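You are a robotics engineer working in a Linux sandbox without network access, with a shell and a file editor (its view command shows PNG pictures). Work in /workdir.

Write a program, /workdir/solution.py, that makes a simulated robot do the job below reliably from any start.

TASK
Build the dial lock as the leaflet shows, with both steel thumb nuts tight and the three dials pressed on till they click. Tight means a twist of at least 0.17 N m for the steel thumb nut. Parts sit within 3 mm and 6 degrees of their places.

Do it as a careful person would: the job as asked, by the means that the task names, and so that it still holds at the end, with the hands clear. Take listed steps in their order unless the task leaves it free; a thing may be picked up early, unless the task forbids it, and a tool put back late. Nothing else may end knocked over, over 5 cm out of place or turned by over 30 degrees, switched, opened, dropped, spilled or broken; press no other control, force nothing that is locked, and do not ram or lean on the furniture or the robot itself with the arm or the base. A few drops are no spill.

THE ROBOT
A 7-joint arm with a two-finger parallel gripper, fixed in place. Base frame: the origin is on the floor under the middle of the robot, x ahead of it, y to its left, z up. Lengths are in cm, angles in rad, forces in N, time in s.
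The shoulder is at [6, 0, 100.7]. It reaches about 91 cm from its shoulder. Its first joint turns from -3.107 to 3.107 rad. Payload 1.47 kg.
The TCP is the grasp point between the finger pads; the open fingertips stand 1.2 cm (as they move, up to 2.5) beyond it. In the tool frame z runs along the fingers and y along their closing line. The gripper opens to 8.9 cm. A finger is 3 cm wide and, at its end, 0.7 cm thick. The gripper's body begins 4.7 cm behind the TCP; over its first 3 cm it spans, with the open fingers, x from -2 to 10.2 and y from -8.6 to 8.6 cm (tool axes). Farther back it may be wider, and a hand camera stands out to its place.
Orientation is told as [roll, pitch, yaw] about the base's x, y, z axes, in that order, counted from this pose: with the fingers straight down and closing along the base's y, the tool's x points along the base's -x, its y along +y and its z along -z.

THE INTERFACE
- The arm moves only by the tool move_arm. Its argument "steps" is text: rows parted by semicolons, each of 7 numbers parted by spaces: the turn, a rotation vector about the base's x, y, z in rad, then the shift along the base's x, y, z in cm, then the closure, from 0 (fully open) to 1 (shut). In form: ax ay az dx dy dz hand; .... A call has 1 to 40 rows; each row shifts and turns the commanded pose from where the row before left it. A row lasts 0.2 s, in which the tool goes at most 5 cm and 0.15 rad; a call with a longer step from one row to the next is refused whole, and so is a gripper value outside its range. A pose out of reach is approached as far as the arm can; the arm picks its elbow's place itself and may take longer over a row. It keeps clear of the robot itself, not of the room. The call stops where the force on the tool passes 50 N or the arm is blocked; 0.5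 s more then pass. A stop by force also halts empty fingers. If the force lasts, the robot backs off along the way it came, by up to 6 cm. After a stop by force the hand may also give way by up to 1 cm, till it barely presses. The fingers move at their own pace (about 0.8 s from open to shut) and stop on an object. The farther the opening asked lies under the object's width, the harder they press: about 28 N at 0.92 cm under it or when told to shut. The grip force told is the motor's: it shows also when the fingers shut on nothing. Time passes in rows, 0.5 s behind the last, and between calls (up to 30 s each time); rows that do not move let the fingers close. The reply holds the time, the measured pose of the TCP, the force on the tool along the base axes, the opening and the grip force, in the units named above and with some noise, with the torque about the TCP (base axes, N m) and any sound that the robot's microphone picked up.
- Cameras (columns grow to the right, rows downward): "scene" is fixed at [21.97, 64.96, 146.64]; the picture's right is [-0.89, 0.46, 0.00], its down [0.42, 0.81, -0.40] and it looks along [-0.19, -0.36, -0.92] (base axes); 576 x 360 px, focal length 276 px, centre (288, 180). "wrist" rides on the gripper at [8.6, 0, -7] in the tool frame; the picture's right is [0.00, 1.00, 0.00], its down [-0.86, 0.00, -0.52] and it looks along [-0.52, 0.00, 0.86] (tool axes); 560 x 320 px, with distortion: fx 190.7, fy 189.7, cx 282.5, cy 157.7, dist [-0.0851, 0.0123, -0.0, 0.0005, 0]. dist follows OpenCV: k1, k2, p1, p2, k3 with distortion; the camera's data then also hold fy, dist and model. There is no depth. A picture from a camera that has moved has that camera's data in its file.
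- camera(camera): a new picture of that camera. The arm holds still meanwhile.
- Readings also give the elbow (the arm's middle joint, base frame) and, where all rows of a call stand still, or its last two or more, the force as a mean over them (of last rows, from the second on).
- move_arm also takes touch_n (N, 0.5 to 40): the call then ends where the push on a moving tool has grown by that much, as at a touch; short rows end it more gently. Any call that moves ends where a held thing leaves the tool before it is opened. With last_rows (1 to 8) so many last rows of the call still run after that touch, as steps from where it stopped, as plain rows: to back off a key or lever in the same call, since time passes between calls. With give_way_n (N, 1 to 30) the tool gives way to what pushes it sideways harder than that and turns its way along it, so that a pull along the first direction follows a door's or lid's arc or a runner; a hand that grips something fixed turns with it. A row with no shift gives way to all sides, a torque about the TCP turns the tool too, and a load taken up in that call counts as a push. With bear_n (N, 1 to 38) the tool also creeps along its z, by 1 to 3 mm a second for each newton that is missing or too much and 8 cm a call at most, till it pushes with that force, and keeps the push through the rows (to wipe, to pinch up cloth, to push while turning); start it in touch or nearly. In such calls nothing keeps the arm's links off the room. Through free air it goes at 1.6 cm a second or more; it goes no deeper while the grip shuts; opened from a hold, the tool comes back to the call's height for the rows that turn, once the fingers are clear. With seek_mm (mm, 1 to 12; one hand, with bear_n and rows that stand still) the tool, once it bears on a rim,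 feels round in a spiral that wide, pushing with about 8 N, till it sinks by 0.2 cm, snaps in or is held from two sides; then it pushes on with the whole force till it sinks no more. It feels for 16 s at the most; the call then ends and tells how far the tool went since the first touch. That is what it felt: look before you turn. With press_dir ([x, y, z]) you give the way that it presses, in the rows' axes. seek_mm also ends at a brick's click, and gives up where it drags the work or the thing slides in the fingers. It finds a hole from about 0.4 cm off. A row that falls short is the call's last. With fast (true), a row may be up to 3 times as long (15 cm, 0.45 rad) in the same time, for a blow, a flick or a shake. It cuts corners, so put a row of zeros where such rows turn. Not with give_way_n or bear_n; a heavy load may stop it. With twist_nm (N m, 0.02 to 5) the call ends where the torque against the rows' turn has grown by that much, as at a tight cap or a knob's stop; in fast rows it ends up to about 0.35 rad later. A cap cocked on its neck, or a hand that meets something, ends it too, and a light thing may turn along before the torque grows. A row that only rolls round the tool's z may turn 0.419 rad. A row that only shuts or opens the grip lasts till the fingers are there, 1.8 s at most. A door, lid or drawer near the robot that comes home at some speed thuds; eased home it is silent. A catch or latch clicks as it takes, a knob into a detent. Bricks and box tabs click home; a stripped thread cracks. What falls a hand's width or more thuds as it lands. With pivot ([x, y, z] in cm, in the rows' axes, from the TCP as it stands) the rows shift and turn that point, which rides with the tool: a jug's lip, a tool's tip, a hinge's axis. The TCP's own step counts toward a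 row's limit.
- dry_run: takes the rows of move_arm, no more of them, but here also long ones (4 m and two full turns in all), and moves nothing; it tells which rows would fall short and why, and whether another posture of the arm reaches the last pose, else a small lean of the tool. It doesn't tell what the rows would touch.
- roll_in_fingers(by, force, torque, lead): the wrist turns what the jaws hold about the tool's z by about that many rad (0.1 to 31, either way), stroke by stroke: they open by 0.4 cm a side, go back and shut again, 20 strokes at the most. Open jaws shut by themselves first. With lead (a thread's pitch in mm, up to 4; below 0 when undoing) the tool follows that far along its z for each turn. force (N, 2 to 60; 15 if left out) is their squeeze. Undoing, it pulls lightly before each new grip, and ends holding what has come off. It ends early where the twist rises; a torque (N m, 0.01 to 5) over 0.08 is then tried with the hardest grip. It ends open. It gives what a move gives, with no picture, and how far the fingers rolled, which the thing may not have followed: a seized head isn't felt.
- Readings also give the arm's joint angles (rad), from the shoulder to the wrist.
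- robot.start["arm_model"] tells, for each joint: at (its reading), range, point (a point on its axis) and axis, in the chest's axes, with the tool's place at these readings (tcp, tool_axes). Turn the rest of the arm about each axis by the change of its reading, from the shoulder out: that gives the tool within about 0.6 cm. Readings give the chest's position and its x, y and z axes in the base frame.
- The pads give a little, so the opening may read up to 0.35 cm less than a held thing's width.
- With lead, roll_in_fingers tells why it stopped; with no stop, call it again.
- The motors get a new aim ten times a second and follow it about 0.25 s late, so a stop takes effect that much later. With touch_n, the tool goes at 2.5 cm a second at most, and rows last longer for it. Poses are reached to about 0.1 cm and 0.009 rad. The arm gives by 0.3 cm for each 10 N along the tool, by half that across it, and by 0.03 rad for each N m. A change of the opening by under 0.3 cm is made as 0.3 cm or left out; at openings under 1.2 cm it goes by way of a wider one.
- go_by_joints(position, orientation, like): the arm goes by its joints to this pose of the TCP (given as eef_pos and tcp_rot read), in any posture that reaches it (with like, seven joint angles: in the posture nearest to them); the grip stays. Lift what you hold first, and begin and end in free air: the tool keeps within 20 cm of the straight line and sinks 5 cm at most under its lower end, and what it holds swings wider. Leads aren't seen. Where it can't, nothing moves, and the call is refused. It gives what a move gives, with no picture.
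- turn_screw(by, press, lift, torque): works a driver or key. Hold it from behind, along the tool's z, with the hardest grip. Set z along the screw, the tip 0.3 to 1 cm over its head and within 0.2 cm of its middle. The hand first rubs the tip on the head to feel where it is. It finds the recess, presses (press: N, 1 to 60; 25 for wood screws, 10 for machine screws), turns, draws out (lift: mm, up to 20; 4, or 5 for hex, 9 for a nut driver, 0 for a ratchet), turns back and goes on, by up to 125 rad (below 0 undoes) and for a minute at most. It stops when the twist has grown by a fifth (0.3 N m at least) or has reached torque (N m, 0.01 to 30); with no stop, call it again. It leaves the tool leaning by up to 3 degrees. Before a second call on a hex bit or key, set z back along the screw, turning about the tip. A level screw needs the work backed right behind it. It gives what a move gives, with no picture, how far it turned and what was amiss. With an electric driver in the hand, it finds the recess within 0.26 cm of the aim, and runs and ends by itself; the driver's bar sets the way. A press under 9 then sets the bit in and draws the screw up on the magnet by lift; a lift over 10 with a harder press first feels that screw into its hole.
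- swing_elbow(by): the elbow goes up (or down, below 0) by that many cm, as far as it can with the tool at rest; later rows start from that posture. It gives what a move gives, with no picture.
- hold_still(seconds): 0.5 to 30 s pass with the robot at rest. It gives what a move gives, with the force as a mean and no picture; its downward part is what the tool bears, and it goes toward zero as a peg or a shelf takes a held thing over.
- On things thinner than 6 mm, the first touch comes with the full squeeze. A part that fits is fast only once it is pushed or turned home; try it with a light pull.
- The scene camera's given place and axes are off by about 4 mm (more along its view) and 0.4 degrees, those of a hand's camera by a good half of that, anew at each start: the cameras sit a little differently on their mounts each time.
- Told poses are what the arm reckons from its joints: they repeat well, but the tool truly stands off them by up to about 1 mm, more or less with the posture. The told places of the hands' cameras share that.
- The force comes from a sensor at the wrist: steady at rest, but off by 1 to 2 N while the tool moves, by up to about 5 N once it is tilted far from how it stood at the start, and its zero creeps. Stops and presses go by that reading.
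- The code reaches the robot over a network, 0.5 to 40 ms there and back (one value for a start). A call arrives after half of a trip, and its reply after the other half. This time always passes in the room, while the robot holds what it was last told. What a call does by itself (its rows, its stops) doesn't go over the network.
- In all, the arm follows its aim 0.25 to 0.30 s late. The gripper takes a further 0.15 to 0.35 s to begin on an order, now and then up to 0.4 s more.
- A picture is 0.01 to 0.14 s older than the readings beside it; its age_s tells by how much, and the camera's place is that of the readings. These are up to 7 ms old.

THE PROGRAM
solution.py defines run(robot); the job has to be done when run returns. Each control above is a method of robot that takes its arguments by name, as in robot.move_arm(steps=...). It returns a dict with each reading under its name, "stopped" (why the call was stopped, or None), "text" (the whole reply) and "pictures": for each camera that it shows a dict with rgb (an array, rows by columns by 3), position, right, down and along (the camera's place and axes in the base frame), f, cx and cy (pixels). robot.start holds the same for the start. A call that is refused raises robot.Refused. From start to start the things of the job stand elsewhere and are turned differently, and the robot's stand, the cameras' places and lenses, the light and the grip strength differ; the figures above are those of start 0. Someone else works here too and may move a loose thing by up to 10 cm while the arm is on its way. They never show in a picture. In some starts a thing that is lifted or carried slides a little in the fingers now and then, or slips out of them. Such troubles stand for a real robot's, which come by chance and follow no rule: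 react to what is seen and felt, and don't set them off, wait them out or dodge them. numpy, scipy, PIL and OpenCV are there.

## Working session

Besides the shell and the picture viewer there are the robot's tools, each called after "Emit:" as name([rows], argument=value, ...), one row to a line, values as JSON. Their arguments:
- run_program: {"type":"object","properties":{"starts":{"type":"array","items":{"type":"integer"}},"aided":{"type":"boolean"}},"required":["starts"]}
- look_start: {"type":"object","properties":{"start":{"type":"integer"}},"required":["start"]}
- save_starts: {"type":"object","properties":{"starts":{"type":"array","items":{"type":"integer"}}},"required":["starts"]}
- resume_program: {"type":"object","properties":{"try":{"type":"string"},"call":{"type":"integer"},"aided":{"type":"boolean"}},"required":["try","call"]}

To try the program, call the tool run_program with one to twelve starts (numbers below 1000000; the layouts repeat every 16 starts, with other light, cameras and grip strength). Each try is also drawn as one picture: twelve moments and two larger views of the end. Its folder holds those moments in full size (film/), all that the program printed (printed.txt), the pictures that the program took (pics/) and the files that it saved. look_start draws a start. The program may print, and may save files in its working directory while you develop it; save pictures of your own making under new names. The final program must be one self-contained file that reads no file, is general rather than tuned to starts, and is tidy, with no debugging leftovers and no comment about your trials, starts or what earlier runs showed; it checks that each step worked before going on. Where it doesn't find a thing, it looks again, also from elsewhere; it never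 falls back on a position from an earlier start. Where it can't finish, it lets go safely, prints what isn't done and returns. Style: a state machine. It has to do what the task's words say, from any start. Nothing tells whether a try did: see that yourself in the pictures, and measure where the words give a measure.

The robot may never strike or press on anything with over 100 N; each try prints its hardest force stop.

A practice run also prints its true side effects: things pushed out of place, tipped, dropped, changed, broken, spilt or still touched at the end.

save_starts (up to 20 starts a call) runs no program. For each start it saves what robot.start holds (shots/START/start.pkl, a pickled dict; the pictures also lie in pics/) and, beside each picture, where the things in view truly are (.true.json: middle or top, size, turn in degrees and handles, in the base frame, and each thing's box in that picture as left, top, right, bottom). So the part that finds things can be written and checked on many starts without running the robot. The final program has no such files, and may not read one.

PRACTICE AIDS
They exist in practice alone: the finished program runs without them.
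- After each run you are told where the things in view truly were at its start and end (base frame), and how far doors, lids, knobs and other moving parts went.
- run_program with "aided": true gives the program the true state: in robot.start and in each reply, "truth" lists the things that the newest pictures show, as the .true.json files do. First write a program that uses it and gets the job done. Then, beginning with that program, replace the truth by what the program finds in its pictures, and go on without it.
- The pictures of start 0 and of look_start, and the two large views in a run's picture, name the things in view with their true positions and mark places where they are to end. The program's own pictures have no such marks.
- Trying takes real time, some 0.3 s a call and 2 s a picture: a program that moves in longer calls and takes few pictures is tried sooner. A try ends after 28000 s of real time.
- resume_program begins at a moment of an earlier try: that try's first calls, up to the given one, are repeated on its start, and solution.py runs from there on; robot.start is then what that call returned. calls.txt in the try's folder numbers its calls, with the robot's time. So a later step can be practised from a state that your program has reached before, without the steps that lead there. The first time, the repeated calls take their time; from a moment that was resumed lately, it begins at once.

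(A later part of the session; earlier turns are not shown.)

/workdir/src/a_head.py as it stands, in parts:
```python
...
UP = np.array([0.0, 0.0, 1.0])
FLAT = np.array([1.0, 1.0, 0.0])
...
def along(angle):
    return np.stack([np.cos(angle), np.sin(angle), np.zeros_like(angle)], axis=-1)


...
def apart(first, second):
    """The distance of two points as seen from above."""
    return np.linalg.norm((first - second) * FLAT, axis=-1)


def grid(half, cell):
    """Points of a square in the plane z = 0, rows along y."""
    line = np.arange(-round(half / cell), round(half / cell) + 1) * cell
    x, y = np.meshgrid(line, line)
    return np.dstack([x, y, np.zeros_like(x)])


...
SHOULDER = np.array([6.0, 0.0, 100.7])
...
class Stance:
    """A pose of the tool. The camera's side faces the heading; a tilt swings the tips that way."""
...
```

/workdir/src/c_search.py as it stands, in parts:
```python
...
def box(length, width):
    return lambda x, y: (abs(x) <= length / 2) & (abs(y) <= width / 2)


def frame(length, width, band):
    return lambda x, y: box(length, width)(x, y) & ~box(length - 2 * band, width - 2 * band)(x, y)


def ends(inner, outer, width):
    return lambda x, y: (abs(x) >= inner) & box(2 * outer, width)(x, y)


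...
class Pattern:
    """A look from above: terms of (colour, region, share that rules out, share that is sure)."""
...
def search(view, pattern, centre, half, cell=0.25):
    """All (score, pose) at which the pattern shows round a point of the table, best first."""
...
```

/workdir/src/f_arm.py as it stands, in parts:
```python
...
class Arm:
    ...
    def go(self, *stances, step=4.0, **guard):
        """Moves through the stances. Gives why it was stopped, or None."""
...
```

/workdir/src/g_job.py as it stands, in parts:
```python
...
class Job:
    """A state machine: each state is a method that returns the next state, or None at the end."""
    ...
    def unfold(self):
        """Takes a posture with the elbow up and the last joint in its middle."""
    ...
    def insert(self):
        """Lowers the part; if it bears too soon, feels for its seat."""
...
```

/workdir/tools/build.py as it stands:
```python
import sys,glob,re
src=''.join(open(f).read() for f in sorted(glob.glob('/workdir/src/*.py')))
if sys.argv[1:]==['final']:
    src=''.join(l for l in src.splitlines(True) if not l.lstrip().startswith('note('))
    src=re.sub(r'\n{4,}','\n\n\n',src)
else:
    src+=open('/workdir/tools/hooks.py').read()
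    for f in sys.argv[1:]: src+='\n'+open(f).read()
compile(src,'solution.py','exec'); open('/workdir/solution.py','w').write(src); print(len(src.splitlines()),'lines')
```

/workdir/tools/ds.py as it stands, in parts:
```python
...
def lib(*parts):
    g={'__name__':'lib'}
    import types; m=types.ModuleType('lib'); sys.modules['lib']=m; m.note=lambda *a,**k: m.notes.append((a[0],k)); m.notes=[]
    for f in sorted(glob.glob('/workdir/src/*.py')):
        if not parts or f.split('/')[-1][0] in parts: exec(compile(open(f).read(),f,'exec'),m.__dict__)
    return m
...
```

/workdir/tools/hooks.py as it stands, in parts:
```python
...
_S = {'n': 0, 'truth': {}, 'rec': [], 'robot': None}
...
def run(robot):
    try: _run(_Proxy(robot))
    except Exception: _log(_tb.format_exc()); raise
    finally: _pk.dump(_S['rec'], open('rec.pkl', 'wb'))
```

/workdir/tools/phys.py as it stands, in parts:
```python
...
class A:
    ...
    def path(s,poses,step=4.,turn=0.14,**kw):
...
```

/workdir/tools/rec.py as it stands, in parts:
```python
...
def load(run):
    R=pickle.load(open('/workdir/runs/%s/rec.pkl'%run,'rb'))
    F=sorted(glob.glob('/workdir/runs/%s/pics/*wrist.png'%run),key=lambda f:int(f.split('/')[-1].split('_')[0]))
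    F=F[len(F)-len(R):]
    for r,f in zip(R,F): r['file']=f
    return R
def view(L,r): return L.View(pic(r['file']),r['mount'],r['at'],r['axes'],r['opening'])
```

```bash
cd /workdir && cat tools/hooks.py tools/summ.py tools/rec.py tools/ed.py tools/grid.py; ls runs; ls runs/020_start13; nproc; free -g
```

```text
# ======== dev hooks
import pickle as _pk, traceback as _tb
_S = {'n': 0, 'truth': {}, 'rec': [], 'robot': None}
np.set_printoptions(precision=3, suppress=True, linewidth=250)
def _log(*a):
    with open('log.txt', 'a') as f: print(*a, file=f)
def _fmt(v):
    if isinstance(v, Pose) and 0: pass
    if isinstance(v, Pose): return 'Pose(%s,%.1f)' % (np.round(v.at, 2), np.degrees(wrap(v.yaw)))
    if isinstance(v, Hold): return 'Hold(%s turn %.0f tilt %.2f w %.2f)' % (np.round(v.offset, 2), np.degrees(v.turn), v.tilt, v.width)
    if isinstance(v, (View, Job, Arm)): return ''
    if isinstance(v, (tuple, list)): return '(' + ','.join(_fmt(x) for x in v) + ')'
    if isinstance(v, (float, np.floating)): return '%.3f' % v
    return str(v)
def note(tag, **kw):
    if tag == 'look':
        a = kw['arm']; _S['rec'].append(dict(n=_S['n'], at=a.at, axes=a.axes, opening=a.opening, mount=a.mount.copy(), truth=_S.get('last'), state=_S.get('state'), notes=[]))
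        return
    if tag == 'state':
        j = kw['job']; _S['state'] = (kw['name'], j.steps[0].kind.name if j.steps else '', len(j.steps)); _S['job'] = j
        
        if kw['name'] not in ('begin_step','let_go','check','bring'): _log('== [%d t%.0f]' % (_S['n'], j.arm.reply['time']), *_S['state'])
        return
    if tag == 'chart':
        j = kw['job']; c = j.chart
        cv2.imwrite('chart.png', cv2.resize(np.dstack([c.bare * 200, c.table * 90, (c.height>0)*60+c.height * 7]).astype(np.uint8)[::-1],None,fx=2,fy=2,interpolation=0))
        _log('  sightings', [(s.pattern.terms[0][0], *np.round(j.lock.local(s.pose.at)[:2]).astype(int).tolist(), round(float(s.score), 2)) for s in j.sightings]); return
    if _S['rec']:
        _S['rec'][-1]['notes'].append((tag, {k: ((v.at, v.yaw) if isinstance(v, Pose) else (v.kind.name, v.offset, v.turn, v.tilt, v.width) if isinstance(v, Hold) else v)
                                              for k, v in kw.items() if isinstance(v, (Pose, Hold, float, int, str, np.ndarray))}))
    extra = ''
    if _S.get('last') and tag in ('measure', 'held', 'over', 'placed', 'slid'):
        j = _S['job']; ref = kw['pose'].at if tag == 'measure' else j.seat(0).at if tag == 'placed' else j.arm.at
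        T = [t for t in _S['last'] if 'rest' not in t['name']]
        if T and not (tag == 'measure' and kw['share'] < .55):
            key = j.step.kind.name.split()[-1]; T = [t for t in T if tag == 'measure' or t['name'].endswith(key)] or T
            t = min(T, key=lambda t: apart(np.array(t['centre']), ref)); c = np.array(t['centre'])
            if tag == 'measure': d = kw['pose'].local(c)
            elif tag == 'placed': d = j.lock.local(c) - (j.step.x, j.step.y, 0)
            else: d = (c - j.arm.at) @ j.arm.axes
            extra = ' TRUE %s d=%s yaw %s tilt %s' % (t['name'], np.round(d, 2), t['yaw'], t['tilt'])
    if tag == 'measure' and kw['share'] < .4: return
    if tag == 'push' and 'snap' not in _S['job'].arm.heard and kw['force'][2] < 40: return
    if tag != 'fit' or _S.get('fits'): _log('  ', tag, *('%s=%s' % (k, _fmt(v)) for k, v in kw.items() if _fmt(v)), extra)
class _Proxy:
    def __init__(s, r): s._r = r; s.start = r.start; s.Refused = r.Refused
    def __getattr__(s, name):
        f = getattr(s._r, name)
        def call(**kw):
            _S['n'] += 1; o = f(**kw)
            if name == 'camera': _S['last'] = o.get('truth')
            elif 'eef_pos' in o:
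                with open('joints.txt', 'a') as jf: print(_S['n'], name[:5], _S['state'][0], _S['state'][2], 't%.1f r %.2f z %.2f az %.3f' % (o['time'], apart(np.array(o['eef_pos']), SHOULDER), o['eef_pos'][2], azimuth(o['eef_pos'])), np.round(o['joint angles'], 2), np.round(o['elbow']), file=jf)
                if _S['n'] > _S.get('max', 1e9): raise SystemExit
                txt = ' / '.join(l for l in o['text'].split('\n') if l.startswith(('stopped', 'out of reach', 'heard', 'the tool went', 'fingers rolled')) or ':' not in l)
                if txt: _log('     #%d' % _S['n'], name, {k: v for k, v in kw.items() if k != 'steps'}, o.get('eef_pos'), 'F', o.get('force'), 'w', o.get('width'), '|', txt.replace('; the commanded pose is now the measured one', '').replace("; the commanded pose now lies on the row's line, as far along as the tool got", ' (line)').replace('the force on the tool changed by as much as was asked', 'touch'))
            return o
        return call
_run = run
def run(robot):
    try: _run(_Proxy(robot))
    except Exception: _log(_tb.format_exc()); raise
    finally: _pk.dump(_S['rec'], open('rec.pkl', 'wb'))
import sys,re,glob,numpy as np
# compact anomaly report per run:  summ.py 019
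for d in sorted(sum((glob.glob('/workdir/runs/%s*'%a) for a in sys.argv[1:]),[])):
    try: L=open(d+'/log.txt').read().split('\n')
    except Exception: continue
    ev=[];cur='';held=None;turns=[];push=[];picks=0
    for l in L:
        m=re.match(r'== \[(\d+) t\d+\] (\S+) (.*) (\d+)$',l)
        if m:
            n=m[1];cur=m[3].split(' ')[0 if 'wheel' in m[3] else -1]+m[4]
            if m[2]=='pick': picks+=1
            if m[2] not in ('unfold','find_case','measure_case','find_part','pick','insert','tighten','press','withdraw','bring_nearer','look_over','inspect'): ev.append('%s:%s@%s'%(m[2],cur,n))
        v=lambda: np.array(re.search(r'd=\[([^\]]*)\]',l)[1].split(),float)
        if l.startswith('   held') and 'TRUE' in l: held=v()
        if l.startswith('   over') and 'TRUE' in l and held is not None:
            t=int(l.split('tilt ')[-1])
            if np.linalg.norm(v()-held)>.22 or t>2: ev.append('SLID:%s@%s%s t%d'%(cur,n,np.round(v()-held,2).tolist(),t))
        if 'left the tool' in l: ev.append('LEFT')
        if 'seek_mm' in l: ev.append('seek:%s%s'%(cur,'' if 'it sank' in l else '(NO)'))
        if l.startswith('   tight') and 'twist' in l: turns.append(round(float(re.search(r'turned=(\S+)',l)[1])/6.283,1))
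        if l.startswith('   push'): push.append(int(float(re.search(r'force=\[([^\]]*)\]',l)[1].split()[2])))
        if l.startswith('   hover'):
            sh=float(re.search(r'share=(\S+)',l)[1])
            if sh<.45: ev.append('hover:%s %.2f'%(cur,sh))
        if l.startswith('   placed') and 'TRUE' in l and (int(l.split('tilt ')[-1])>2 or abs(v()[:2]).max()>.35): ev.append('PLACED:%s%s t%s'%(cur,v().tolist(),l.split('tilt ')[-1]))
        if 'stopped' in l and not any(k in l for k in ('touch','it sank','twist at the wrist','left the tool','seek_mm')): ev.append('STOP@'+l.split()[0]+l.split('|')[-1][:60])
        if 'heard' in l and 'snap' not in l: ev.append('HEARD@'+l.split()[0]+l.split('|')[-1][:30])
        if l.startswith('   placed'):
            sh=float(re.search(r'share=(\S+)',l)[1]); off=np.linalg.norm(np.array(re.search(r'off=\[([^\]]*)\]',l)[1].split(),float))
            if sh<.45 or off>.24: ev.append('check:%s %.2f %.2f'%(cur,sh,off))
        if 'Traceback' in l: ev.append('CRASH')
    out=[]
    for e in ev:
        if out and out[-1][0].split('@')[0]==e.split('@')[0]: out[-1][1]+=1
        else: out.append([e,1])
    print(d.split('/')[-1],'picks',picks,'turns',turns,'push',push,'|',' '.join(e+('x%d'%k if k>1 else '') for e,k in out))
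import sys,glob,pickle,numpy as np
sys.path.insert(0,'/workdir/tools')
from ds import lib,pic
def load(run):
    R=pickle.load(open('/workdir/runs/%s/rec.pkl'%run,'rb'))
    F=sorted(glob.glob('/workdir/runs/%s/pics/*wrist.png'%run),key=lambda f:int(f.split('/')[-1].split('_')[0]))
    F=F[len(F)-len(R):]
    for r,f in zip(R,F): r['file']=f
    return R
def view(L,r): return L.View(pic(r['file']),r['mount'],r['at'],r['axes'],r['opening'])
def edit(p,*pairs):
    p='/workdir/'+p; s=open(p).read()
    for a,b in pairs:
        assert s.count(a)==1,(p,a,s.count(a))
        s=s.replace(a,b)
    open(p,'w').write(s)
def cut(p,a,b,new):
    p='/workdir/'+p; s=open(p).read(); i=s.index(a); j=s.index(b,i) if b else len(s); open(p,'w').write(s[:i]+new+s[j:])
import sys,cv2,numpy as np
# grid.py out scale cols files...
out,sc,cols=sys.argv[1],float(sys.argv[2]),int(sys.argv[3])
ims=[]
for f in sys.argv[4:]:
    im=cv2.resize(cv2.imread(f),None,fx=sc,fy=sc,interpolation=cv2.INTER_CUBIC)
    cv2.putText(im,f.split('/')[-1][:-4],(4,16),0,0.5,(0,255,0),1); ims.append(im)
h=max(i.shape[0] for i in ims); w=max(i.shape[1] for i in ims)
ims=[cv2.copyMakeBorder(i,0,h-i.shape[0],0,w-i.shape[1],0) for i in ims]
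while len(ims)%cols: ims.append(ims[0]*0)
cv2.imwrite(out,np.vstack([np.hstack(ims[i:i+cols]) for i in range(0,len(ims),cols)]))
002_start1
003_start14
004_start14
005_start14
006_start0
006_start12
007_start1
007_start10
007_start11
007_start13
007_start2
007_start3
007_start4
007_start5
007_start6
007_start7
007_start8
007_start9
008_start14
008_start15
009_start15
010_start14
011_start14
012_start14
013_start14
014_start14
015_start14
015_start4
016_start14
016_start4
016_start7
017_start7
018_start7
019_start0
019_start1
019_start2
019_start3
019_start4
019_start7
020_start10
020_start11
020_start12
020_start13
020_start15
020_start2
020_start5
020_start6
020_start8
020_start9
021_start10
022_start10
023_start10
calls.txt
chart.png
film
film.png
log.txt
pics
printed.txt
rec.pkl
solution.py
2
               total        used        free      shared  buff/cache   available
Mem:               3           0           3           0           0           3
Swap:              0           0           0
```

```bash
cd /workdir && head -20 runs/020_start13/log.txt; grep -n "cover" runs/020_start13/log.txt | head -12; grep -A12 "survey cover" runs/020_start13/log.txt | head -40; ls runs/020_start13/pics | head -30 | tr '\n' ' '
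```

```text
== [0 t0] unfold red code wheel 10
== [2 t4] find_case red code wheel 10
   case score=0.462 pose=Pose([38.72 46.76 74.  ],135.0) 
   case score=0.462 pose=Pose([38.72 46.76 74.  ],135.0) 
   case score=0.688 pose=Pose([38.59 46.64 74.  ],135.0) 
  sightings [('dark', 10, -44, 0.53), ('blue', -3, -7, 0.92), ('red', -31, -8, 0.87), ('grey', 8, -10, 0.98), ('grey', -17, -6, 1.0), ('grey', 32, -13, 0.95), ('grey', -4, -7, 0.26), ('yellow', 19, -15, 0.88), ('dark', -16, -17, 0.62), ('dark', 6, -45, 0.27), ('grey', 26, -5, 0.62), ('grey', 32, -2, 0.67), ('dark', 18, -36, 0.26), ('dark', -2, -39, 0.26), ('grey', 24, 16, 0.27)]
== [14 t34] measure_case red code wheel 10
   lock pose=Pose([38.49 46.37 74.05],-45.0) share=0.942 mount=[ 0.129 -0.023  0.197 -0.003 -0.    -0.001] views=6 
== [26 t58] find_part red code wheel 10
   measure kind=red code wheel pose=Pose([11.2  63.49 74.05],0.0) share=0.960  TRUE red code wheel d=[0.   0.01 1.25] yaw 165.0 tilt 0
== [28 t64] pick red code wheel 10
   plan best=(-0.277,Hold([0.   0.   3.55] turn 128 tilt 0.00 w 0.00),0.600,True) 
   hover moved=[0.017 0.032 0.   ] share=0.560 turn=0.000 
   held hold=Hold([0.   0.   3.44] turn 128 tilt 0.00 w 1.60)  TRUE red code wheel d=[0.   0.02 2.19] yaw 165.0 tilt 0
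   over hold=Hold([0.   0.   3.44] turn 128 tilt 0.00 w 1.60)  TRUE red code wheel d=[-0.04  0.03  2.16] yaw -46.0 tilt 0
== [43 t92] insert red code wheel 10
   down left=-0.150 
   sought left=-0.150 found=False 
   placed share=0.840 off=[-0.041  0.043  0.   ]  TRUE red code wheel d=[-0.02  0.03  3.45] yaw -46.0 tilt 0
== [48 t105] find_part white code wheel 9
54:== [109 t217] find_part cover 6
55:== [111 t220] find_part cover 6
56:== [113 t226] find_part cover 6
57:== [113 t226] survey cover 6
58:== [115 t231] find_part cover 6
59:== [119 t242] find_part cover 6
60:== [119 t242] survey cover 6
61:== [121 t246] find_part cover 6
62:== [121 t246] survey cover 6
63:== [123 t251] find_part cover 6
64:== [125 t255] find_part cover 6
65:== [125 t255] survey cover 6
== [113 t226] survey cover 6
== [115 t231] find_part cover 6
== [119 t242] find_part cover 6
== [119 t242] survey cover 6
== [121 t246] find_part cover 6
== [121 t246] survey cover 6
== [123 t251] find_part cover 6
== [125 t255] find_part cover 6
== [125 t255] survey cover 6
== [127 t260] find_part cover 6
== [127 t260] survey cover 6
== [129 t264] find_part cover 6
== [131 t268] find_part cover 6
== [133 t272] find_part cover 6
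== [135 t276] find_part cover 6
== [135 t276] survey cover 6
== [137 t281] find_part cover 6
== [137 t281] survey cover 6
== [139 t288] find_part cover 6
== [139 t288] survey cover 6
== [141 t295] find_part cover 6
== [141 t295] survey cover 6
== [143 t301] find_part cover 6
== [145 t306] find_part cover 6
== [145 t306] survey cover 6
== [147 t310] find_part cover 6
== [151 t320] find_part cover 6
== [151 t320] survey cover 6
== [153 t325] find_part cover 6
== [153 t325] survey cover 6
== [155 t329] find_part cover 6
== [157 t333] find_part cover 6
== [157 t333] survey cover 6
== [159 t338] find_part cover 6
== [161 t342] find_part cover 6
== [161 t342] survey cover 6
== [163 t346] find_part cover 6
== [165 t350] find_part cover 6
== [167 t354] find_part cover 6
== [169 t359] find_part cover 6
000_scene.json 000_scene.png 000_wrist.json 000_wrist.png 005_wrist.json 005_wrist.png 007_wrist.json 007_wrist.png 010_wrist.json 010_wrist.png 012_wrist.json 012_wrist.png 015_wrist.json 015_wrist.png 018_wrist.json 018_wrist.png 021_wrist.json 021_wrist.png 023_wrist.json 023_wrist.png 026_wrist.json 026_wrist.png 028_wrist.json 028_wrist.png 031_wrist.json 031_wrist.png 033_wrist.json 033_wrist.png 036_wrist.json 036_wrist.png 
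```

View /workdir/runs/020_start13/chart.png

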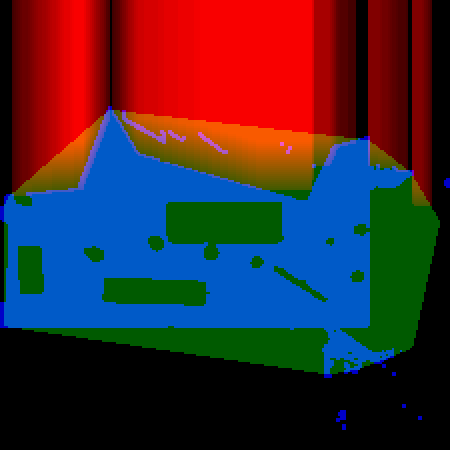

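```bash
cd /workdir && cat > /tmp/a.py <<'E'
import sys; sys.path.insert(0,'/workdir/tools')
from rec import *
import cv2
L=lib(); R=load('020_start13')
rs=[r for r in R if r['state'][1]=='cover'][:3]
for r in rs: print(r['file'],r['n'],r['at'],[ (t,{k:v for k,v in kw.items()}) for t,kw in r['notes']][:6])
print([t for t in rs[0]['truth'] if 'cover' in t['name']])
import subprocess
subprocess.run(['python3','tools/grid.py','view/a.png','1.5','2']+[r['file'] for r in rs[:2]]+[R[2]['file'],R[4]['file']])
E
python3 /tmp/a.py
```

```text
/workdir/runs/020_start13/pics/135_wrist.png 111 [10.91 41.68 86.91] []
/workdir/runs/020_start13/pics/137_wrist.png 113 [31.78  6.13 86.86] []
/workdir/runs/020_start13/pics/140_wrist.png 115 [ 24.47  26.56 102.66] []
[{'name': 'black lock cover', 'centre': [15.4, 46.1, 75.7], 'size': [24.0, 5.8, 0.6], 'yaw': -47.0, 'tilt': 0, 'foot_top_z': [75.4, 76.0]}, {'name': 'cover rest', 'centre': [15.4, 46.1, 74.7], 'size': [17.2, 7.0, 1.4], 'yaw': -47.0, 'tilt': 0, 'foot_top_z': [74.0, 75.4]}, {'name': 'blue latch cover', 'centre': [-2.9, 72.1, 74.2], 'size': [5.0, 11.4, 0.5], 'yaw': -42.0, 'tilt': 0, 'foot_top_z': [74.0, 74.5]}]
```

View /workdir/view/a.png

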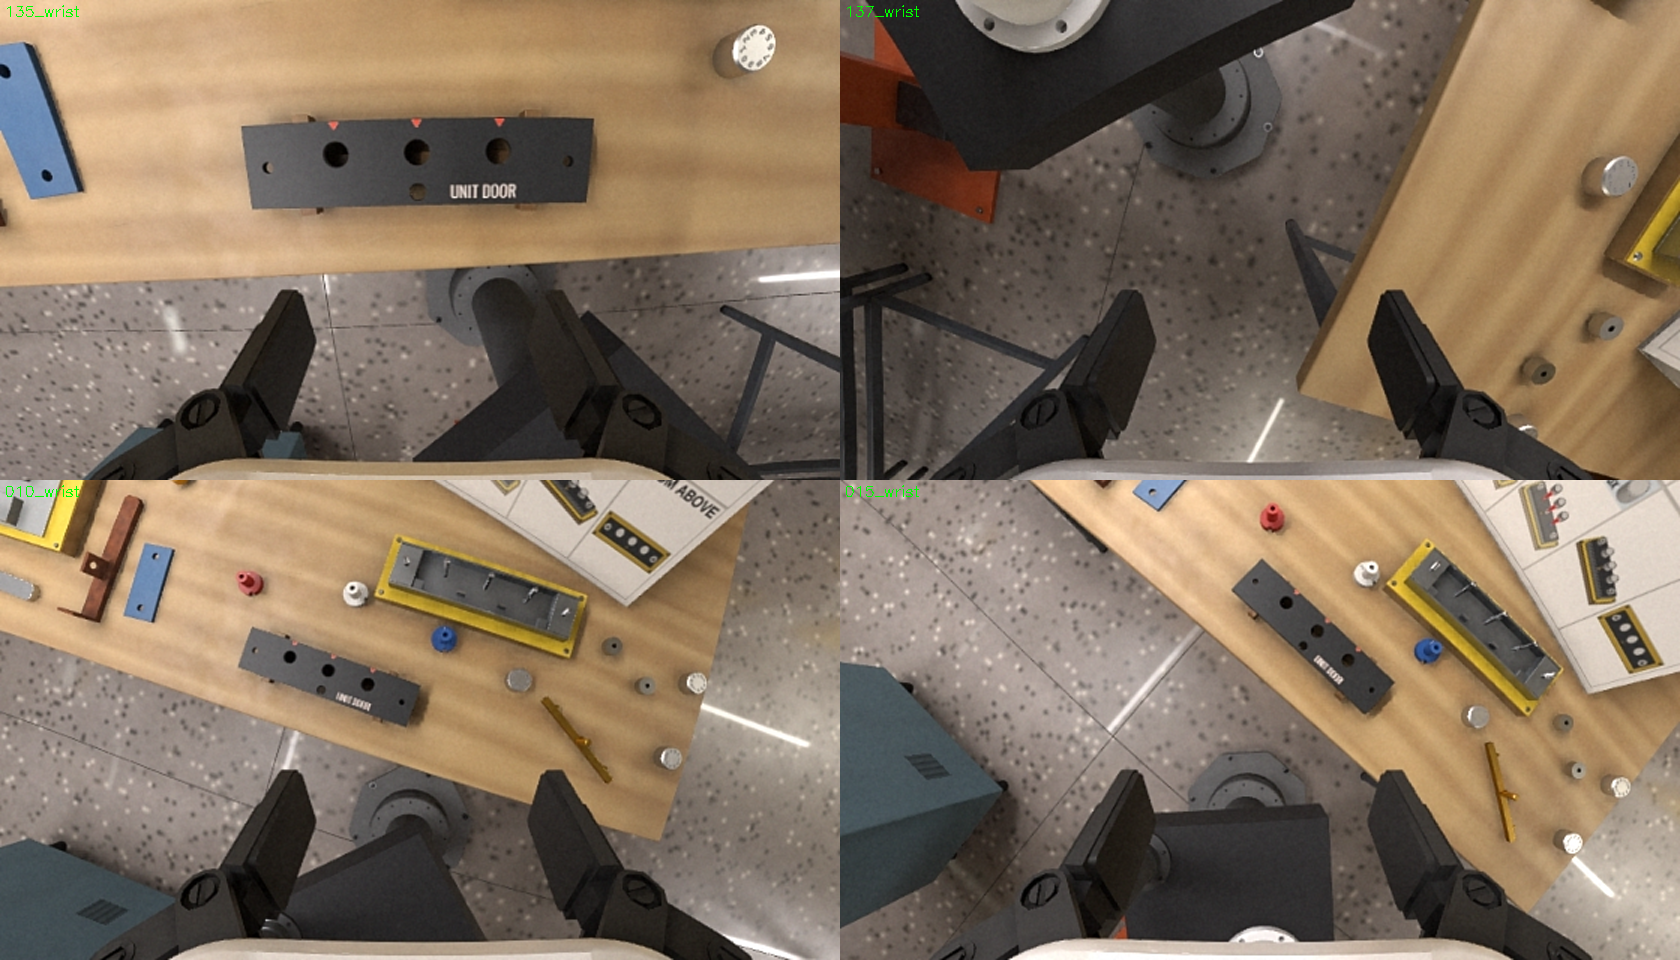

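```bash
cd /workdir && cat > /tmp/a.py <<'E'
import sys; sys.path.insert(0,'/workdir/tools')
from rec import *
import cv2
L=lib(); R=load('020_start13')
rs=[r for r in R if r['state'][1]=='cover'][:3]
v=view(L,rs[0])
m=v.maps
cv2.imwrite('view/a.png',np.vstack([np.hstack([m['dark'],m['wood']]),np.hstack([m['grey'],np.clip(m['light']*.7,0,1)])])*255)
rgb=cv2.imread(rs[0]['file'])[...,::-1].astype(np.float32)+8
print(rgb[120,190],rgb[110,360],rgb[60,280])
print(L.search(v,L.DARK_PLATE,np.array([15.4,46.1,74.]),4.0,cell=.15))
E
python3 /tmp/a.py; cat tools/ds.py tools/t_check.py; ls tools
```

```text
[110. 110. 109.] [60. 57. 57.] [184. 149. 109.]
[]
import sys,glob,json,pickle,ast,re,numpy as np,cv2
def lib(*parts):
    g={'__name__':'lib'}
    import types; m=types.ModuleType('lib'); sys.modules['lib']=m; m.note=lambda *a,**k: m.notes.append((a[0],k)); m.notes=[]
    for f in sorted(glob.glob('/workdir/src/*.py')):
        if not parts or f.split('/')[-1][0] in parts: exec(compile(open(f).read(),f,'exec'),m.__dict__)
    return m
RUN={0:'006',12:'006',14:'008',15:'008'}
def rundir(s): return '/workdir/runs/%s_start%d'%(RUN.get(s,'007'),s)
def pic(f):
    j=json.load(open(f[:-4]+'.json')); j['rgb']=cv2.imread(f)[...,::-1].copy(); return j
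def survey(s): return [pic(f) for f in sorted(glob.glob(rundir(s)+'/pics/*wrist.png'))[1:5]]
def truth0(s):
    T=[];cur=None
    for l in open('/workdir/view/all.txt'):
        if l[0]!=' ': cur=int(l.split()[0])
        elif cur==s: T.append(ast.literal_eval(l.strip()))
    return T
from scipy.spatial.transform import Rotation as Rot
def mkview(L,p,mount=None,w=8.9):
    A=np.array([p['right'],p['down'],p['along']],float)
    T=np.array([[0,1,0],[-0.857,0,-0.515],[-0.515,0,0.857]])
    R=A.T@T
    return L.View(p,np.zeros(6) if mount is None else mount,np.array(p['position'])-R@[8.56,0,-7.06],R,w)
import sys,re,glob; sys.path.insert(0,'/workdir/tools')
from rec import *
L=lib(); np.set_printoptions(precision=2,suppress=True)
E={L.NUT:[L.circle(1.22,1.4,'light',-0.1)],L.DIAL:[L.circle(1.53,1.65,'light',-0.1)],L.COVER:L.sides(24,5.8,.6,'warmth',.1,2.3),L.BAR:L.BAR.edges}
res={}
for d in sorted(sum((glob.glob('/workdir/runs/%s*'%a) for a in sys.argv[1:]),[])):
    R=load(d.split('/')[-1])
    for r in R:
        for tag,n in r['notes']:
            if tag=='lock': lock=L.Pose(*n['pose'])
            if tag=='placed':
                st=L.STEPS[10-r['state'][2]]; seat=L.Pose(lock.world((st.x,st.y,st.home)),lock.yaw); v=view(L,r)
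                p,sh=L.fit(v,seat,E.get(st.kind,st.kind.edges[:1]),(0.5,0.25,0.15),turning=not st.kind.round)
                res.setdefault(st.kind.name,[]).append('%.2f(%+.2f %+.2f)'%(sh,*seat.local(p.at)[:2])+(' %.0f'%np.degrees(L.wrap(L.notch_yaw(v,p,st.kind)-lock.yaw)) if st.kind in L.WHEELS else ''))
for k,v in res.items(): print(k,' '.join(v))
build.py
cam.py
ds.py
ed.py
exp.py
exp1.py
exp2.py
exp3.py
exp4.py
exp5.py
exp6.py
exp7.py
exp_press.py
explib.py
g14.py
grid.py
hooks.py
mont.py
phys.py
rec.py
summ.py
t_check.py[ WARN:0@0.380] global loadsave.cpp:1063 imwrite_ Unsupported depth image for selected encoder is fallbacked to CV_8U.
```

View /workdir/view/a.png

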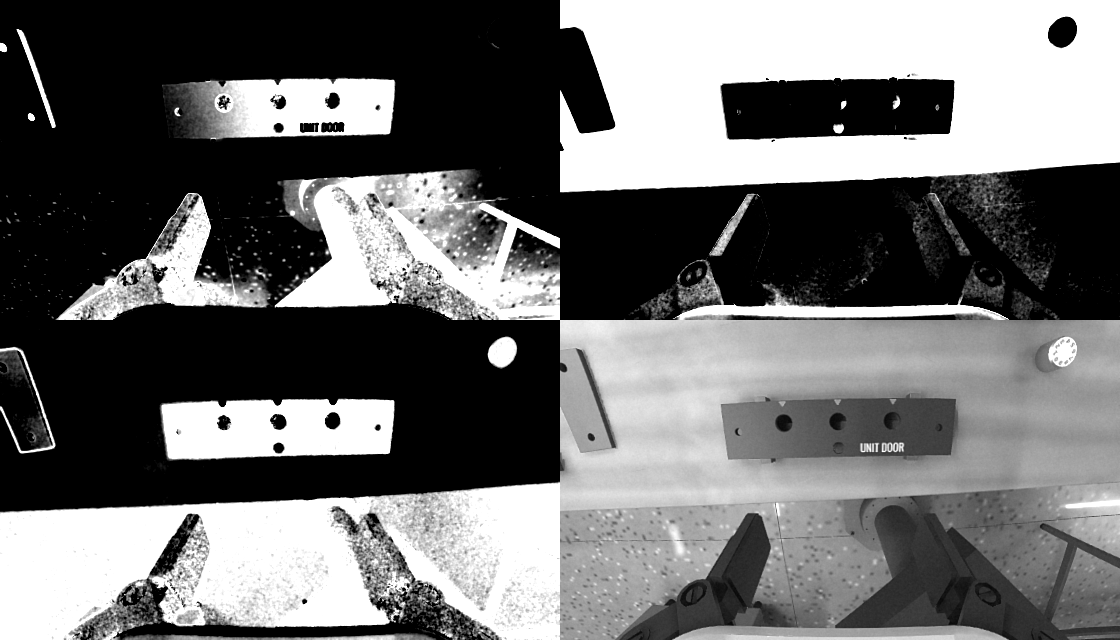

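```bash
cd /workdir && cat > /tmp/a.py <<'E'
import sys; sys.path.insert(0,'/workdir/tools')
from rec import *
import cv2,glob
L=lib(); np.set_printoptions(precision=2,suppress=True)
P2=L.Pattern(1.8,15,60,[("pl",L.box(23,5),.5,.92),("pl",L.ends(9,11.3,5),.4,.9),("wood",L.frame(27.5,9.2,1.0),.2,.7)])
for d in sorted(glob.glob('runs/019*')+glob.glob('runs/020*')):
    R=load(d.split('/')[-1]); out=[]
    rs=[r for r in R if r['state'][0]=='find_case'][-3:]+[r for r in R if r['state'][:2]==('find_part','cover')][:1]
    for r in rs:
        T=[t for t in r['truth'] if t['name']=='black lock cover']
        if not T: out.append('-'); continue
        v=view(L,r); v.maps['pl']=np.maximum(v.maps['dark'],v.maps['grey'])
        c=np.array(T[0]['centre'])*L.FLAT+74*L.UP
        o=''
        for P in (L.DARK_PLATE,P2):
            h=L.search(v,P,c,30,cell=.3)
            g=[s for s,p in h if L.apart(p.at,c)<1.5]; b=[s for s,p in h if L.apart(p.at,c)>=1.5]
            o+='%.2f/%.2f '%(max(g+[0]),max(b+[0]))
        out.append(o)
    print(d[5:],' | '.join(out))
E
time python3 /tmp/a.py
```

```text
019_start0 0.46/0.00 1.00/0.87  | 0.85/0.39 1.00/0.87  | 0.83/0.29 1.00/0.83  | 0.76/0.40 1.00/0.47 
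019_start1 0.00/0.00 0.65/0.88  | 0.84/0.34 1.00/0.87  | 0.39/0.33 1.00/0.81  | 0.58/0.00 1.00/0.45 
019_start2 0.00/0.56 0.00/0.76  | 0.26/0.54 0.33/0.75  | 0.62/0.52 1.00/0.68  | 0.57/0.00 1.00/0.46 
019_start3 0.00/0.37 0.00/0.72  | 0.00/0.48 0.00/0.69  | 0.62/0.58 0.85/0.63  | 0.00/0.42 0.00/0.46 
019_start4 0.33/0.00 1.00/0.68  | 0.88/0.00 1.00/0.68  | 0.53/0.00 1.00/0.68  | 0.64/0.00 1.00/0.46 
019_start7 0.83/0.30 1.00/0.49  | 0.00/0.00 0.00/0.49  | 0.86/0.39 1.00/0.79  | 0.78/0.27 1.00/0.44 
020_start10 0.00/0.00 1.00/0.84  | 0.85/0.27 1.00/0.69  | 0.79/0.36 1.00/0.77 
020_start11 0.00/0.00 1.00/0.77  | 0.86/0.35 1.00/0.75  | 0.37/0.29 1.00/0.71  | 0.49/0.00 1.00/0.00 
020_start12 0.00/0.00 1.00/0.80  | 0.87/0.34 1.00/0.75  | 0.34/0.31 1.00/0.72  | 0.56/0.00 1.00/0.51 
020_start13 0.00/0.00 1.00/0.83  | 0.62/0.00 1.00/0.76  | 0.00/0.26 1.00/0.73  | 0.00/0.00 1.00/0.40 
020_start15 0.00/0.48 0.85/0.85  | 0.85/0.54 1.00/0.84  | 0.52/0.56 1.00/0.78 
020_start2 0.00/0.57 0.00/0.76  | 0.26/0.54 0.34/0.75  | 0.62/0.50 1.00/0.69  | 0.63/0.00 1.00/0.45 
020_start5 0.77/0.00 1.00/0.49  | 0.00/0.25 0.00/0.49  | 0.83/0.00 1.00/0.78  | 0.46/0.00 1.00/0.43 
020_start6 0.83/0.34 1.00/0.65  | 0.00/0.00 0.00/0.49  | 0.84/0.42 1.00/0.69 
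020_start8 0.89/0.00 1.00/0.86  | 0.85/0.33 1.00/1.00  | 0.88/0.31 1.00/0.78  | 0.87/0.00 1.00/0.37 
020_start9 0.32/0.00 1.00/0.85  | 0.85/0.26 1.00/0.87  | 0.52/0.55 1.00/0.80 
real	1m36.204s
user	1m36.042s
sys	0m0.211s
```

```bash
cd /workdir && grep -h "out of reach" runs/02[123]*/log.txt | cut -c1-420 | head -5; grep -c . runs/023_start10/joints.txt; sed -n 1,200p runs/023_start10/joints.txt | cut -c1-130 | tail -60; cat runs/020_start10/calls.txt | sed -n 60,75p | cut -c1-250
```

```text
out of reach, approached as far as the arm can: row 15 (row 15: joint 1 at its end (1 is at the shoulder); short by 0.3 cm and 0.087 rad)
out of reach, approached as far as the arm can: row 1 (row 1: joint 1 at its end (1 is at the shoulder); short by 1.1 cm and 0.0 rad)
     #76 move_arm {} [57.03, 40.92, 84.37] F [0.5, 0.4, -0.5] w 2.73 | out of reach, approached as far as the arm can: row 15 (row 15: joint 1 at its end (1 is at the shoulder); short by 0.3 cm and 0.087 rad)
     #77 move_arm {} [57.02, 40.93, 84.37] F [0.3, 0.6, 0.0] w 2.73 | out of reach, approached as far as the arm can: row 1 (row 1: joint 1 at its end (1 is at the shoulder); short by 0.3 cm and 0.087 rad)
     #78 move_arm {} [57.07, 40.82, 84.27] F [0.2, 0.7, -0.2] w 2.73 | out of reach, approached as far as the arm can: row 1 (row 1: joint 1 at its end (1 is at the shoulder); short by 0.4 cm and 0.087 rad)
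84
35 swing measure_case 10 t68.2 r 49.83 z 83.78 az 0.685 [ 1.06  0.16 -0.36  2.38  0.25  0.32 -0.3 ] [ 12.   7. 129.]
37 move_ measure_case 10 t70.1 r 47.41 z 83.99 az 0.682 [ 1.15  0.22 -0.47  2.2   0.14  0.75 -0.2 ] [ 13.   9. 128.]
38 swing measure_case 10 t70.9 r 47.41 z 84.00 az 0.682 [ 1.15  0.22 -0.47  2.2   0.14  0.75 -0.2 ] [ 13.   9. 128.]
40 move_ measure_case 10 t73.2 r 51.40 z 84.36 az 0.694 [ 1.19  0.34 -0.52  2.03  0.23  0.82  0.48] [ 14.  12. 127.]
41 swing measure_case 10 t74.0 r 51.36 z 84.34 az 0.694 [ 1.19  0.34 -0.52  2.03  0.23  0.82  0.48] [ 14.  12. 127.]
42 move_ measure_case 10 t76.6 r 55.92 z 83.96 az 0.707 [ 1.26  0.53 -0.63  1.82  0.39  0.92  1.23] [ 15.  17. 124.]
43 swing measure_case 10 t77.6 r 55.92 z 83.98 az 0.706 [ 1.15  0.49 -0.5   1.83  0.29  0.9   1.29] [ 16.  15. 124.]
45 move_ measure_case 10 t79.4 r 55.90 z 83.76 az 0.717 [ 1.35  0.53 -0.6   1.86 -0.01  0.84  1.6 ] [ 13.  17. 124.]
46 swing measure_case 10 t80.4 r 55.92 z 83.78 az 0.718 [ 1.21  0.49 -0.44  1.85 -0.13  0.84  1.68] [ 14.  16. 124.]
48 move_ find_part 10 t83.0 r 55.08 z 84.37 az 0.824 [ 1.18  0.34 -0.31  2.06 -0.26  0.59  1.16] [ 13.  13. 127.]
49 swing find_part 10 t83.8 r 55.09 z 84.38 az 0.825 [ 1.18  0.34 -0.31  2.06 -0.26  0.6   1.16] [ 13.  13. 127.]
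50 move_ find_part 10 t86.0 r 54.93 z 84.45 az 0.951 [ 0.98  0.27 -0.02  2.19 -0.12  0.38  0.29] [ 13.  11. 128.]
51 move_ find_part 10 t87.4 r 55.05 z 83.81 az 0.983 [ 0.9   0.28  0.08  2.2  -0.05  0.36  0.04] [ 14.  11. 127.]
53 move_ pick 10 t90.2 r 61.25 z 81.35 az 0.980 [ 0.94  0.65  0.05  1.58 -0.04  0.91  0.19] [ 19.  18. 121.]
54 move_ pick 10 t91.4 r 61.25 z 81.36 az 0.980 [ 0.94  0.65  0.05  1.58 -0.04  0.91  0.19] [ 19.  18. 121.]
55 move_ pick 10 t92.6 r 61.28 z 81.37 az 0.980 [ 0.94  0.65  0.05  1.58 -0.04  0.91  0.2 ] [ 19.  18. 121.]
56 move_ pick 10 t93.7 r 61.24 z 81.37 az 0.980 [ 0.94  0.65  0.05  1.58 -0.04  0.91  0.19] [ 19.  18. 121.]
57 move_ pick 10 t94.9 r 61.33 z 81.40 az 0.982 [ 0.94  0.65  0.05  1.58 -0.04  0.92  0.19] [ 19.  18. 121.]
58 move_ pick 10 t96.1 r 61.30 z 81.34 az 0.980 [ 0.94  0.65  0.05  1.58 -0.04  0.91  0.19] [ 19.  18. 121.]
60 move_ pick 10 t98.7 r 61.30 z 77.61 az 0.980 [ 0.94  0.71  0.05  1.6  -0.05  0.84  0.2 ] [ 19.  19. 119.]
61 move_ pick 10 t100.1 r 61.29 z 77.60 az 0.980 [ 0.94  0.71  0.05  1.6  -0.05  0.84  0.2 ] [ 19.  19. 119.]
63 move_ bring 10 t103.3 r 56.42 z 85.17 az 0.791 [ 0.79  0.44 -0.    1.8   0.    0.9  -0.04] [ 18.  12. 125.]
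65 move_ insert 10 t110.7 r 56.42 z 80.07 az 0.791 [ 0.79  0.52  0.    1.83 -0.    0.79 -0.04] [ 20.  14. 123.]
66 move_ let_go 10 t112.1 r 56.42 z 80.07 az 0.791 [ 0.79  0.52  0.    1.83 -0.    0.78 -0.04] [ 20.  14. 123.]
67 move_ check 10 t113.3 r 56.37 z 87.55 az 0.789 [ 0.78  0.4   0.01  1.78 -0.    0.96 -0.04] [ 18.  11. 126.]
68 move_ check 10 t115.6 r 56.43 z 87.56 az 0.791 [0.79 0.4  0.   1.78 0.   0.96 0.  ] [ 18.  12. 126.]
70 move_ find_part 9 t117.7 r 60.46 z 83.78 az 0.576 [ 0.64  0.44 -0.06  1.96  0.06  0.45 -0.04] [ 20.  10. 125.]
72 move_ find_part 9 t119.9 r 52.71 z 83.81 az 0.251 [ 0.43  0.23 -0.18  2.28  0.12  0.33 -0.09] [ 17.   4. 128.]
74 move_ find_part 9 t122.7 r 32.99 z 84.50 az 0.982 [ 0.9  -0.43  0.11  2.96  0.14  0.31 -0.14] [  1.  -6. 130.]
75 move_ find_part 9 t123.9 r 32.55 z 83.84 az 1.101 [ 0.99 -0.43  0.16  2.98  0.18  0.28 -0.12] [  1.  -6. 129.]
77 move_ pick 9 t126.8 r 34.60 z 84.48 az 1.103 [ 1.23 -0.3  -0.2   2.78  0.2   0.52 -0.98] [  6.  -4. 130.]
78 move_ pick 9 t128.9 r 36.94 z 84.44 az 1.104 [ 1.32 -0.13 -0.26  2.57  0.09  0.71 -1.72] [  8.   1. 130.]
79 move_ pick 9 t131.3 r 38.91 z 81.36 az 1.104 [ 1.34  0.01 -0.24  2.53  0.    0.6  -2.36] [  8.   5. 130.]
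80 move_ pick 9 t132.5 r 38.97 z 81.38 az 1.102 [ 1.34  0.01 -0.23  2.53  0.    0.6  -2.37] [  8.   5. 130.]
81 move_ pick 9 t133.6 r 38.92 z 81.40 az 1.102 [ 1.34  0.01 -0.23  2.53  0.    0.6  -2.36] [  8.   5. 130.]
82 move_ pick 9 t134.8 r 38.90 z 81.37 az 1.102 [ 1.33  0.01 -0.23  2.53  0.    0.6  -2.37] [  8.   5. 130.]
83 move_ pick 9 t136.0 r 38.90 z 81.38 az 1.102 [ 1.33  0.01 -0.23  2.53  0.    0.6  -2.36] [  8.   5. 130.]
84 move_ pick 9 t137.1 r 38.88 z 81.35 az 1.102 [ 1.33  0.01 -0.22  2.53  0.    0.6  -2.37] [  8.   5. 130.]
86 move_ pick 9 t139.8 r 38.87 z 77.68 az 1.100 [ 1.31  0.12 -0.21  2.54  0.05  0.48 -2.4 ] [  9.   8. 129.]
87 move_ pick 9 t141.1 r 38.88 z 77.69 az 1.100 [ 1.31  0.12 -0.21  2.54  0.05  0.48 -2.4 ] [  9.   8. 129.]
89 move_ bring 9 t144.0 r 42.88 z 85.50 az 0.957 [ 1.19  0.03 -0.24  2.36  0.01  0.75 -1.75] [  9.   5. 130.]
90 move_ bring 9 t146.1 r 48.20 z 85.51 az 0.828 [ 1.13  0.2  -0.3   2.15  0.08  0.8  -1.07] [ 12.   9. 129.]
91 swing bring 9 t147.0 r 48.22 z 85.55 az 0.828 [ 1.13  0.19 -0.3   2.15  0.08  0.8  -1.07] [ 12.   9. 129.]
92 move_ bring 9 t149.2 r 54.27 z 85.54 az 0.724 [ 1.12  0.4  -0.44  1.89  0.22  0.89 -0.4 ] [ 15.  13. 126.]
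93 swing bring 9 t150.0 r 54.28 z 85.55 az 0.725 [ 1.12  0.4  -0.44  1.89  0.22  0.89 -0.4 ] [ 15.  13. 126.]
94 move_ bring 9 t151.6 r 56.71 z 85.21 az 0.693 [ 1.1   0.49 -0.47  1.79  0.27  0.92 -0.14] [ 16.  15. 124.]
95 swing bring 9 t152.7 r 56.68 z 85.26 az 0.693 [ 0.88  0.45 -0.22  1.8   0.12  0.9  -0.04] [ 18.  13. 125.]
96 move_ bring 9 t153.9 r 56.70 z 85.23 az 0.694 [ 0.88  0.46 -0.22  1.79  0.12  0.92 -0.04] [ 18.  13. 125.]
97 move_ bring 9 t155.0 r 56.65 z 85.25 az 0.692 [ 0.88  0.45 -0.22  1.79  0.12  0.92 -0.04] [ 18.  13. 125.]
98 move_ bring 9 t156.2 r 56.70 z 85.21 az 0.694 [ 0.88  0.46 -0.22  1.78  0.12  0.92 -0.04] [ 18.  13. 125.]
99 move_ bring 9 t157.4 r 56.67 z 85.23 az 0.692 [ 0.88  0.45 -0.22  1.79  0.12  0.91 -0.04] [ 18.  13. 125.]
100 move_ bring 9 t158.5 r 56.71 z 85.20 az 0.694 [ 0.88  0.45 -0.21  1.79  0.12  0.91 -0.04] [ 18.  13. 125.]
102 move_ insert 9 t165.9 r 56.70 z 80.07 az 0.694 [ 0.86  0.54 -0.19  1.82  0.14  0.8  -0.06] [ 19.  14. 123.]
103 move_ let_go 9 t167.1 r 56.69 z 80.07 az 0.693 [ 0.86  0.54 -0.19  1.82  0.14  0.8  -0.06] [ 19.  14. 123.]
104 move_ check 9 t168.3 r 56.69 z 87.64 az 0.693 [ 0.87  0.42 -0.2   1.77  0.1   0.96 -0.03] [ 18.  12. 125.]
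105 move_ check 9 t170.7 r 56.68 z 87.42 az 0.694 [ 0.85  0.42 -0.18  1.77  0.09  0.96 -0.15] [ 18.  12. 125.]
107 move_ find_part 8 t172.5 r 61.44 z 83.71 az 0.682 [ 0.84  0.47 -0.17  1.92  0.14  0.46 -0.09] [ 19.  13. 125.]
109 move_ pick 8 t175.2 r 63.64 z 84.40 az 0.680 [ 0.58  0.59  0.07  1.63  0.13  0.79 -0.87] [ 23.  12. 122.]
110 move_ pick 8 t177.4 r 66.13 z 84.38 az 0.679 [ 0.54  0.8   0.17  1.25 -0.05  1.1  -1.58] [ 27.  14. 118.]
111 move_ pick 8 t179.3 r 67.64 z 81.21 az 0.678 [ 0.54  0.91  0.23  1.16 -0.2   1.1  -2.03] [ 28.  14. 115.]
60 121.7 s move_arm
61 123.0 s move_arm
62 123.0 s camera
63 130.1 s move_arm
64 131.2 s move_arm
65 132.4 s move_arm
66 133.6 s move_arm
67 134.7 s move_arm
68 134.7 s camera
69 142.0 s move_arm
70 143.1 s move_arm
71 144.3 s move_arm
72 146.7 s move_arm
73 146.7 s camera
74 148.5 s move_arm
75 148.5 s camera
```

```bash
cd /workdir && cat > tools/exp.py <<'E'
def _run(robot):
    j=Job(robot); _S['job']=j; _S['state']=('x','',0); j.unfold(); a=j.arm
    a.go(Stance(SHOULDER*FLAT+66*along(0.5)+100*UP,0.5))
    def mv(rows):
        o=robot.move_arm(steps=rows); print(rows[:60],'->',o['eef_pos'],o['tcp_rot'],o['stopped'],[l for l in o['text'].split('\n') if 'reach' in l or 'command' in l]); return o
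    mv('0 0 0 0 0 0 0')
    o=mv(';'.join(['0 0 0 3 0 0 0']*6)); print(o['text'])
    mv('0 0 0 0 0 0 0')
    mv('0 0 0 -4 0 0 0;0 0 0 0 0 0 0')
    mv('0 0 0 -4 0 0 0;0 0 0 0 0 0 0')
    mv('0 0 0 -4 0 0 0;0 0 0 0 0 0 0')
    mv(';'.join(['0 0 0.14 0 0 0 0']*30))
    mv('0 0 0 0 0 0 0')
    mv('0 0 -0.14 0 0 0 0;0 0 0 0 0 0 0')
    mv('0 0 -0.14 0 0 0 0;0 0 0 0 0 0 0')
    print(robot.start['arm_model'])
E
python3 tools/build.py tools/exp.py
```

```text
1188 lines
```

Emit:
run_program(starts=[14])

```text
start 14: the program ran to its end; ended at 21 s after 13 calls; force stops 0; side effects: none; picture: runs/024_start14/film.png
truly, at the start (base frame, cm): red code wheel middle [43.2, -1.2, 75.3], turned 64.0 degrees; white code wheel middle [57.1, 21.1, 75.3], turned 74.0 degrees; blue code wheel middle [57.3, -0.2, 75.3], turned 11.0 degrees; locking bar middle [32.2, -22.7, 75.6], turned 32.0 degrees; black lock cover middle [40.9, 20.3, 75.7], turned -90.0 degrees; number dial middle [44.8, -21.6, 74.8], turned -49.0 degrees; number dial middle [32.9, 6.4, 74.8], turned -46.0 degrees; number dial middle [52.3, -21.5, 74.8], turned -150.0 degrees; steel thumb nut middle [41.4, -7.4, 74.7], turned 38.0 degrees; steel thumb nut middle [57.4, -7.8, 74.7], turned 170.0 degrees; leaflet middle [77.0, -4.5, 87.3], turned -74.0 degrees
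truly, at the end (base frame, cm): red code wheel middle [43.2, -1.2, 75.3], turned 64.0 degrees; white code wheel middle [57.1, 21.1, 75.3], turned 74.0 degrees; blue code wheel middle [57.3, -0.2, 75.3], turned 11.0 degrees; locking bar middle [32.2, -22.7, 75.6], turned 32.0 degrees; black lock cover middle [40.9, 20.3, 75.7], turned -90.0 degrees; number dial middle [44.8, -21.6, 74.8], turned -49.0 degrees; number dial middle [32.9, 6.4, 74.8], turned -46.0 degrees; number dial middle [52.3, -21.5, 74.8], turned -150.0 degrees; steel thumb nut middle [41.4, -7.4, 74.7], turned 38.0 degrees; steel thumb nut middle [57.4, -7.8, 74.7], turned 170.0 degrees; brass thumb nut middle [56.0, 49.0, 74.7], turned -90.0 degrees; cover rest middle [40.9, 20.3, 74.7], turned -90.0 degrees; red stud cap middle [61.5, 49.5, 74.8], turned -90.0 degrees; blue latch cover middle [39.0, 48.0, 74.2], turned -87.0 degrees; brass thumb nut middle [56.0, 56.0, 74.7], turned -90.0 degrees; red stud cap middle [61.5, 55.5, 74.8], turned -90.0 degrees
0 0 0 0 0 0 0 -> [63.94, 31.66, 100.02] [-0.005, 0.0, -2.646] None []
0 0 0 3 0 0 0;0 0 0 3 0 0 0;0 0 0 3 0 0 0;0 0 0 3 0 0 0;0 0  -> [66.12, 31.57, 99.97] [-0.005, 0.0, -2.646] None ['out of reach, approached as far as the arm can: row 1 (row 1: the arm is stretched; short by 0.8 cm and 0.0 rad)']
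time: 8.7
eef_pos: [66.12, 31.57, 99.97]
tcp_rot: [-0.005, 0.0, -2.646]
force: [0.3, 0.0, -0.3]
torque: [-0.01, 0.03, -0.01]
width: 8.89
grip_force: 0.1
joint angles: [0.504, 1.038, -0.126, 0.361, 0.115, 1.745, -0.035]
elbow: [30.7, 12.91, 111.09]
out of reach, approached as far as the arm can: row 1 (row 1: the arm is stretched; short by 0.8 cm and 0.0 rad)
joints allow a turn about the tool's z of: [3.142, -3.142]
chest position: [0.01, -0.0, 100.69]
chest axes: [[1.0, 0.0, 0.0], [0.0, 1.0, 0.0], [0.0, 0.0, 1.0]]
0 0 0 0 0 0 0 -> [66.09, 31.57, 100.01] [-0.005, 0.0, -2.646] None []
0 0 0 -4 0 0 0;0 0 0 0 0 0 0 -> [62.13, 31.61, 99.99] [-0.005, 0.0, -2.646] None []
0 0 0 -4 0 0 0;0 0 0 0 0 0 0 -> [58.11, 31.6, 100.0] [-0.005, 0.002, -2.646] None []
0 0 0 -4 0 0 0;0 0 0 0 0 0 0 -> [54.09, 31.61, 100.0] [-0.005, 0.002, -2.644] None []
0 0 0.14 0 0 0 0;0 0 0.14 0 0 0 0;0 0 0.14 0 0 0 0;0 0 0.14  -> [54.16, 31.55, 100.05] [-0.002, -0.005, 1.171] None ['out of reach, approached as far as the arm can: row 28 (row 28: joint 7 at its end (1 is at the shoulder); short by 0.0 cm and 0.105 rad)']
0 0 0 0 0 0 0 -> [54.13, 31.61, 99.96] [0.0, 0.002, 1.168] None []
0 0 -0.14 0 0 0 0;0 0 0 0 0 0 0 -> [54.15, 31.59, 99.96] [0.0, 0.002, 1.024] None []
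0 0 -0.14 0 0 0 0;0 0 0 0 0 0 0 -> [54.16, 31.57, 99.99] [0.0, 0.002, 0.883] None []
{'at': [-0.46391, -0.04782, 0.0192, 1.79193, 0.00122, 1.39714, 2.69671], 'range': [[-3.05433, 3.05433], [-2.02458, 2.05949], [-3.05433, 3.05433], [-0.05236, 3.15905], [-3.05433, 3.05433], [-1.65806, 3.10669], [-3.05433, 3.05433]], 'point': [[6.0, 0.0, 0.0], [6.0, 0.0, 0.0], [4.75, 0.63, 29.27], [9.48, -1.63, 29.52], [41.14, -16.72, 31.24], [41.14, -16.72, 31.24], [48.01, -19.99, 21.54]], 'axis': [[0.0, 0.0, 1.0], [0.4474, 0.8943, 0.0], [-0.0427, 0.0214, 0.9989], [0.4302, 0.9027, -0.0009], [0.8891, -0.4239, -0.1725], [0.4304, 0.9026, 0.0003], [0.0003, 0.0001, -1.0]], 'slides': [False, False, False, False, False, False, False], 'tcp': [48.01, -19.99, 6.56], 'tool_axes': [[-1.0, 0.0001, -0.0003], [0.0001, 1.0, 0.0001], [0.0003, 0.0001, -1.0]]}
```

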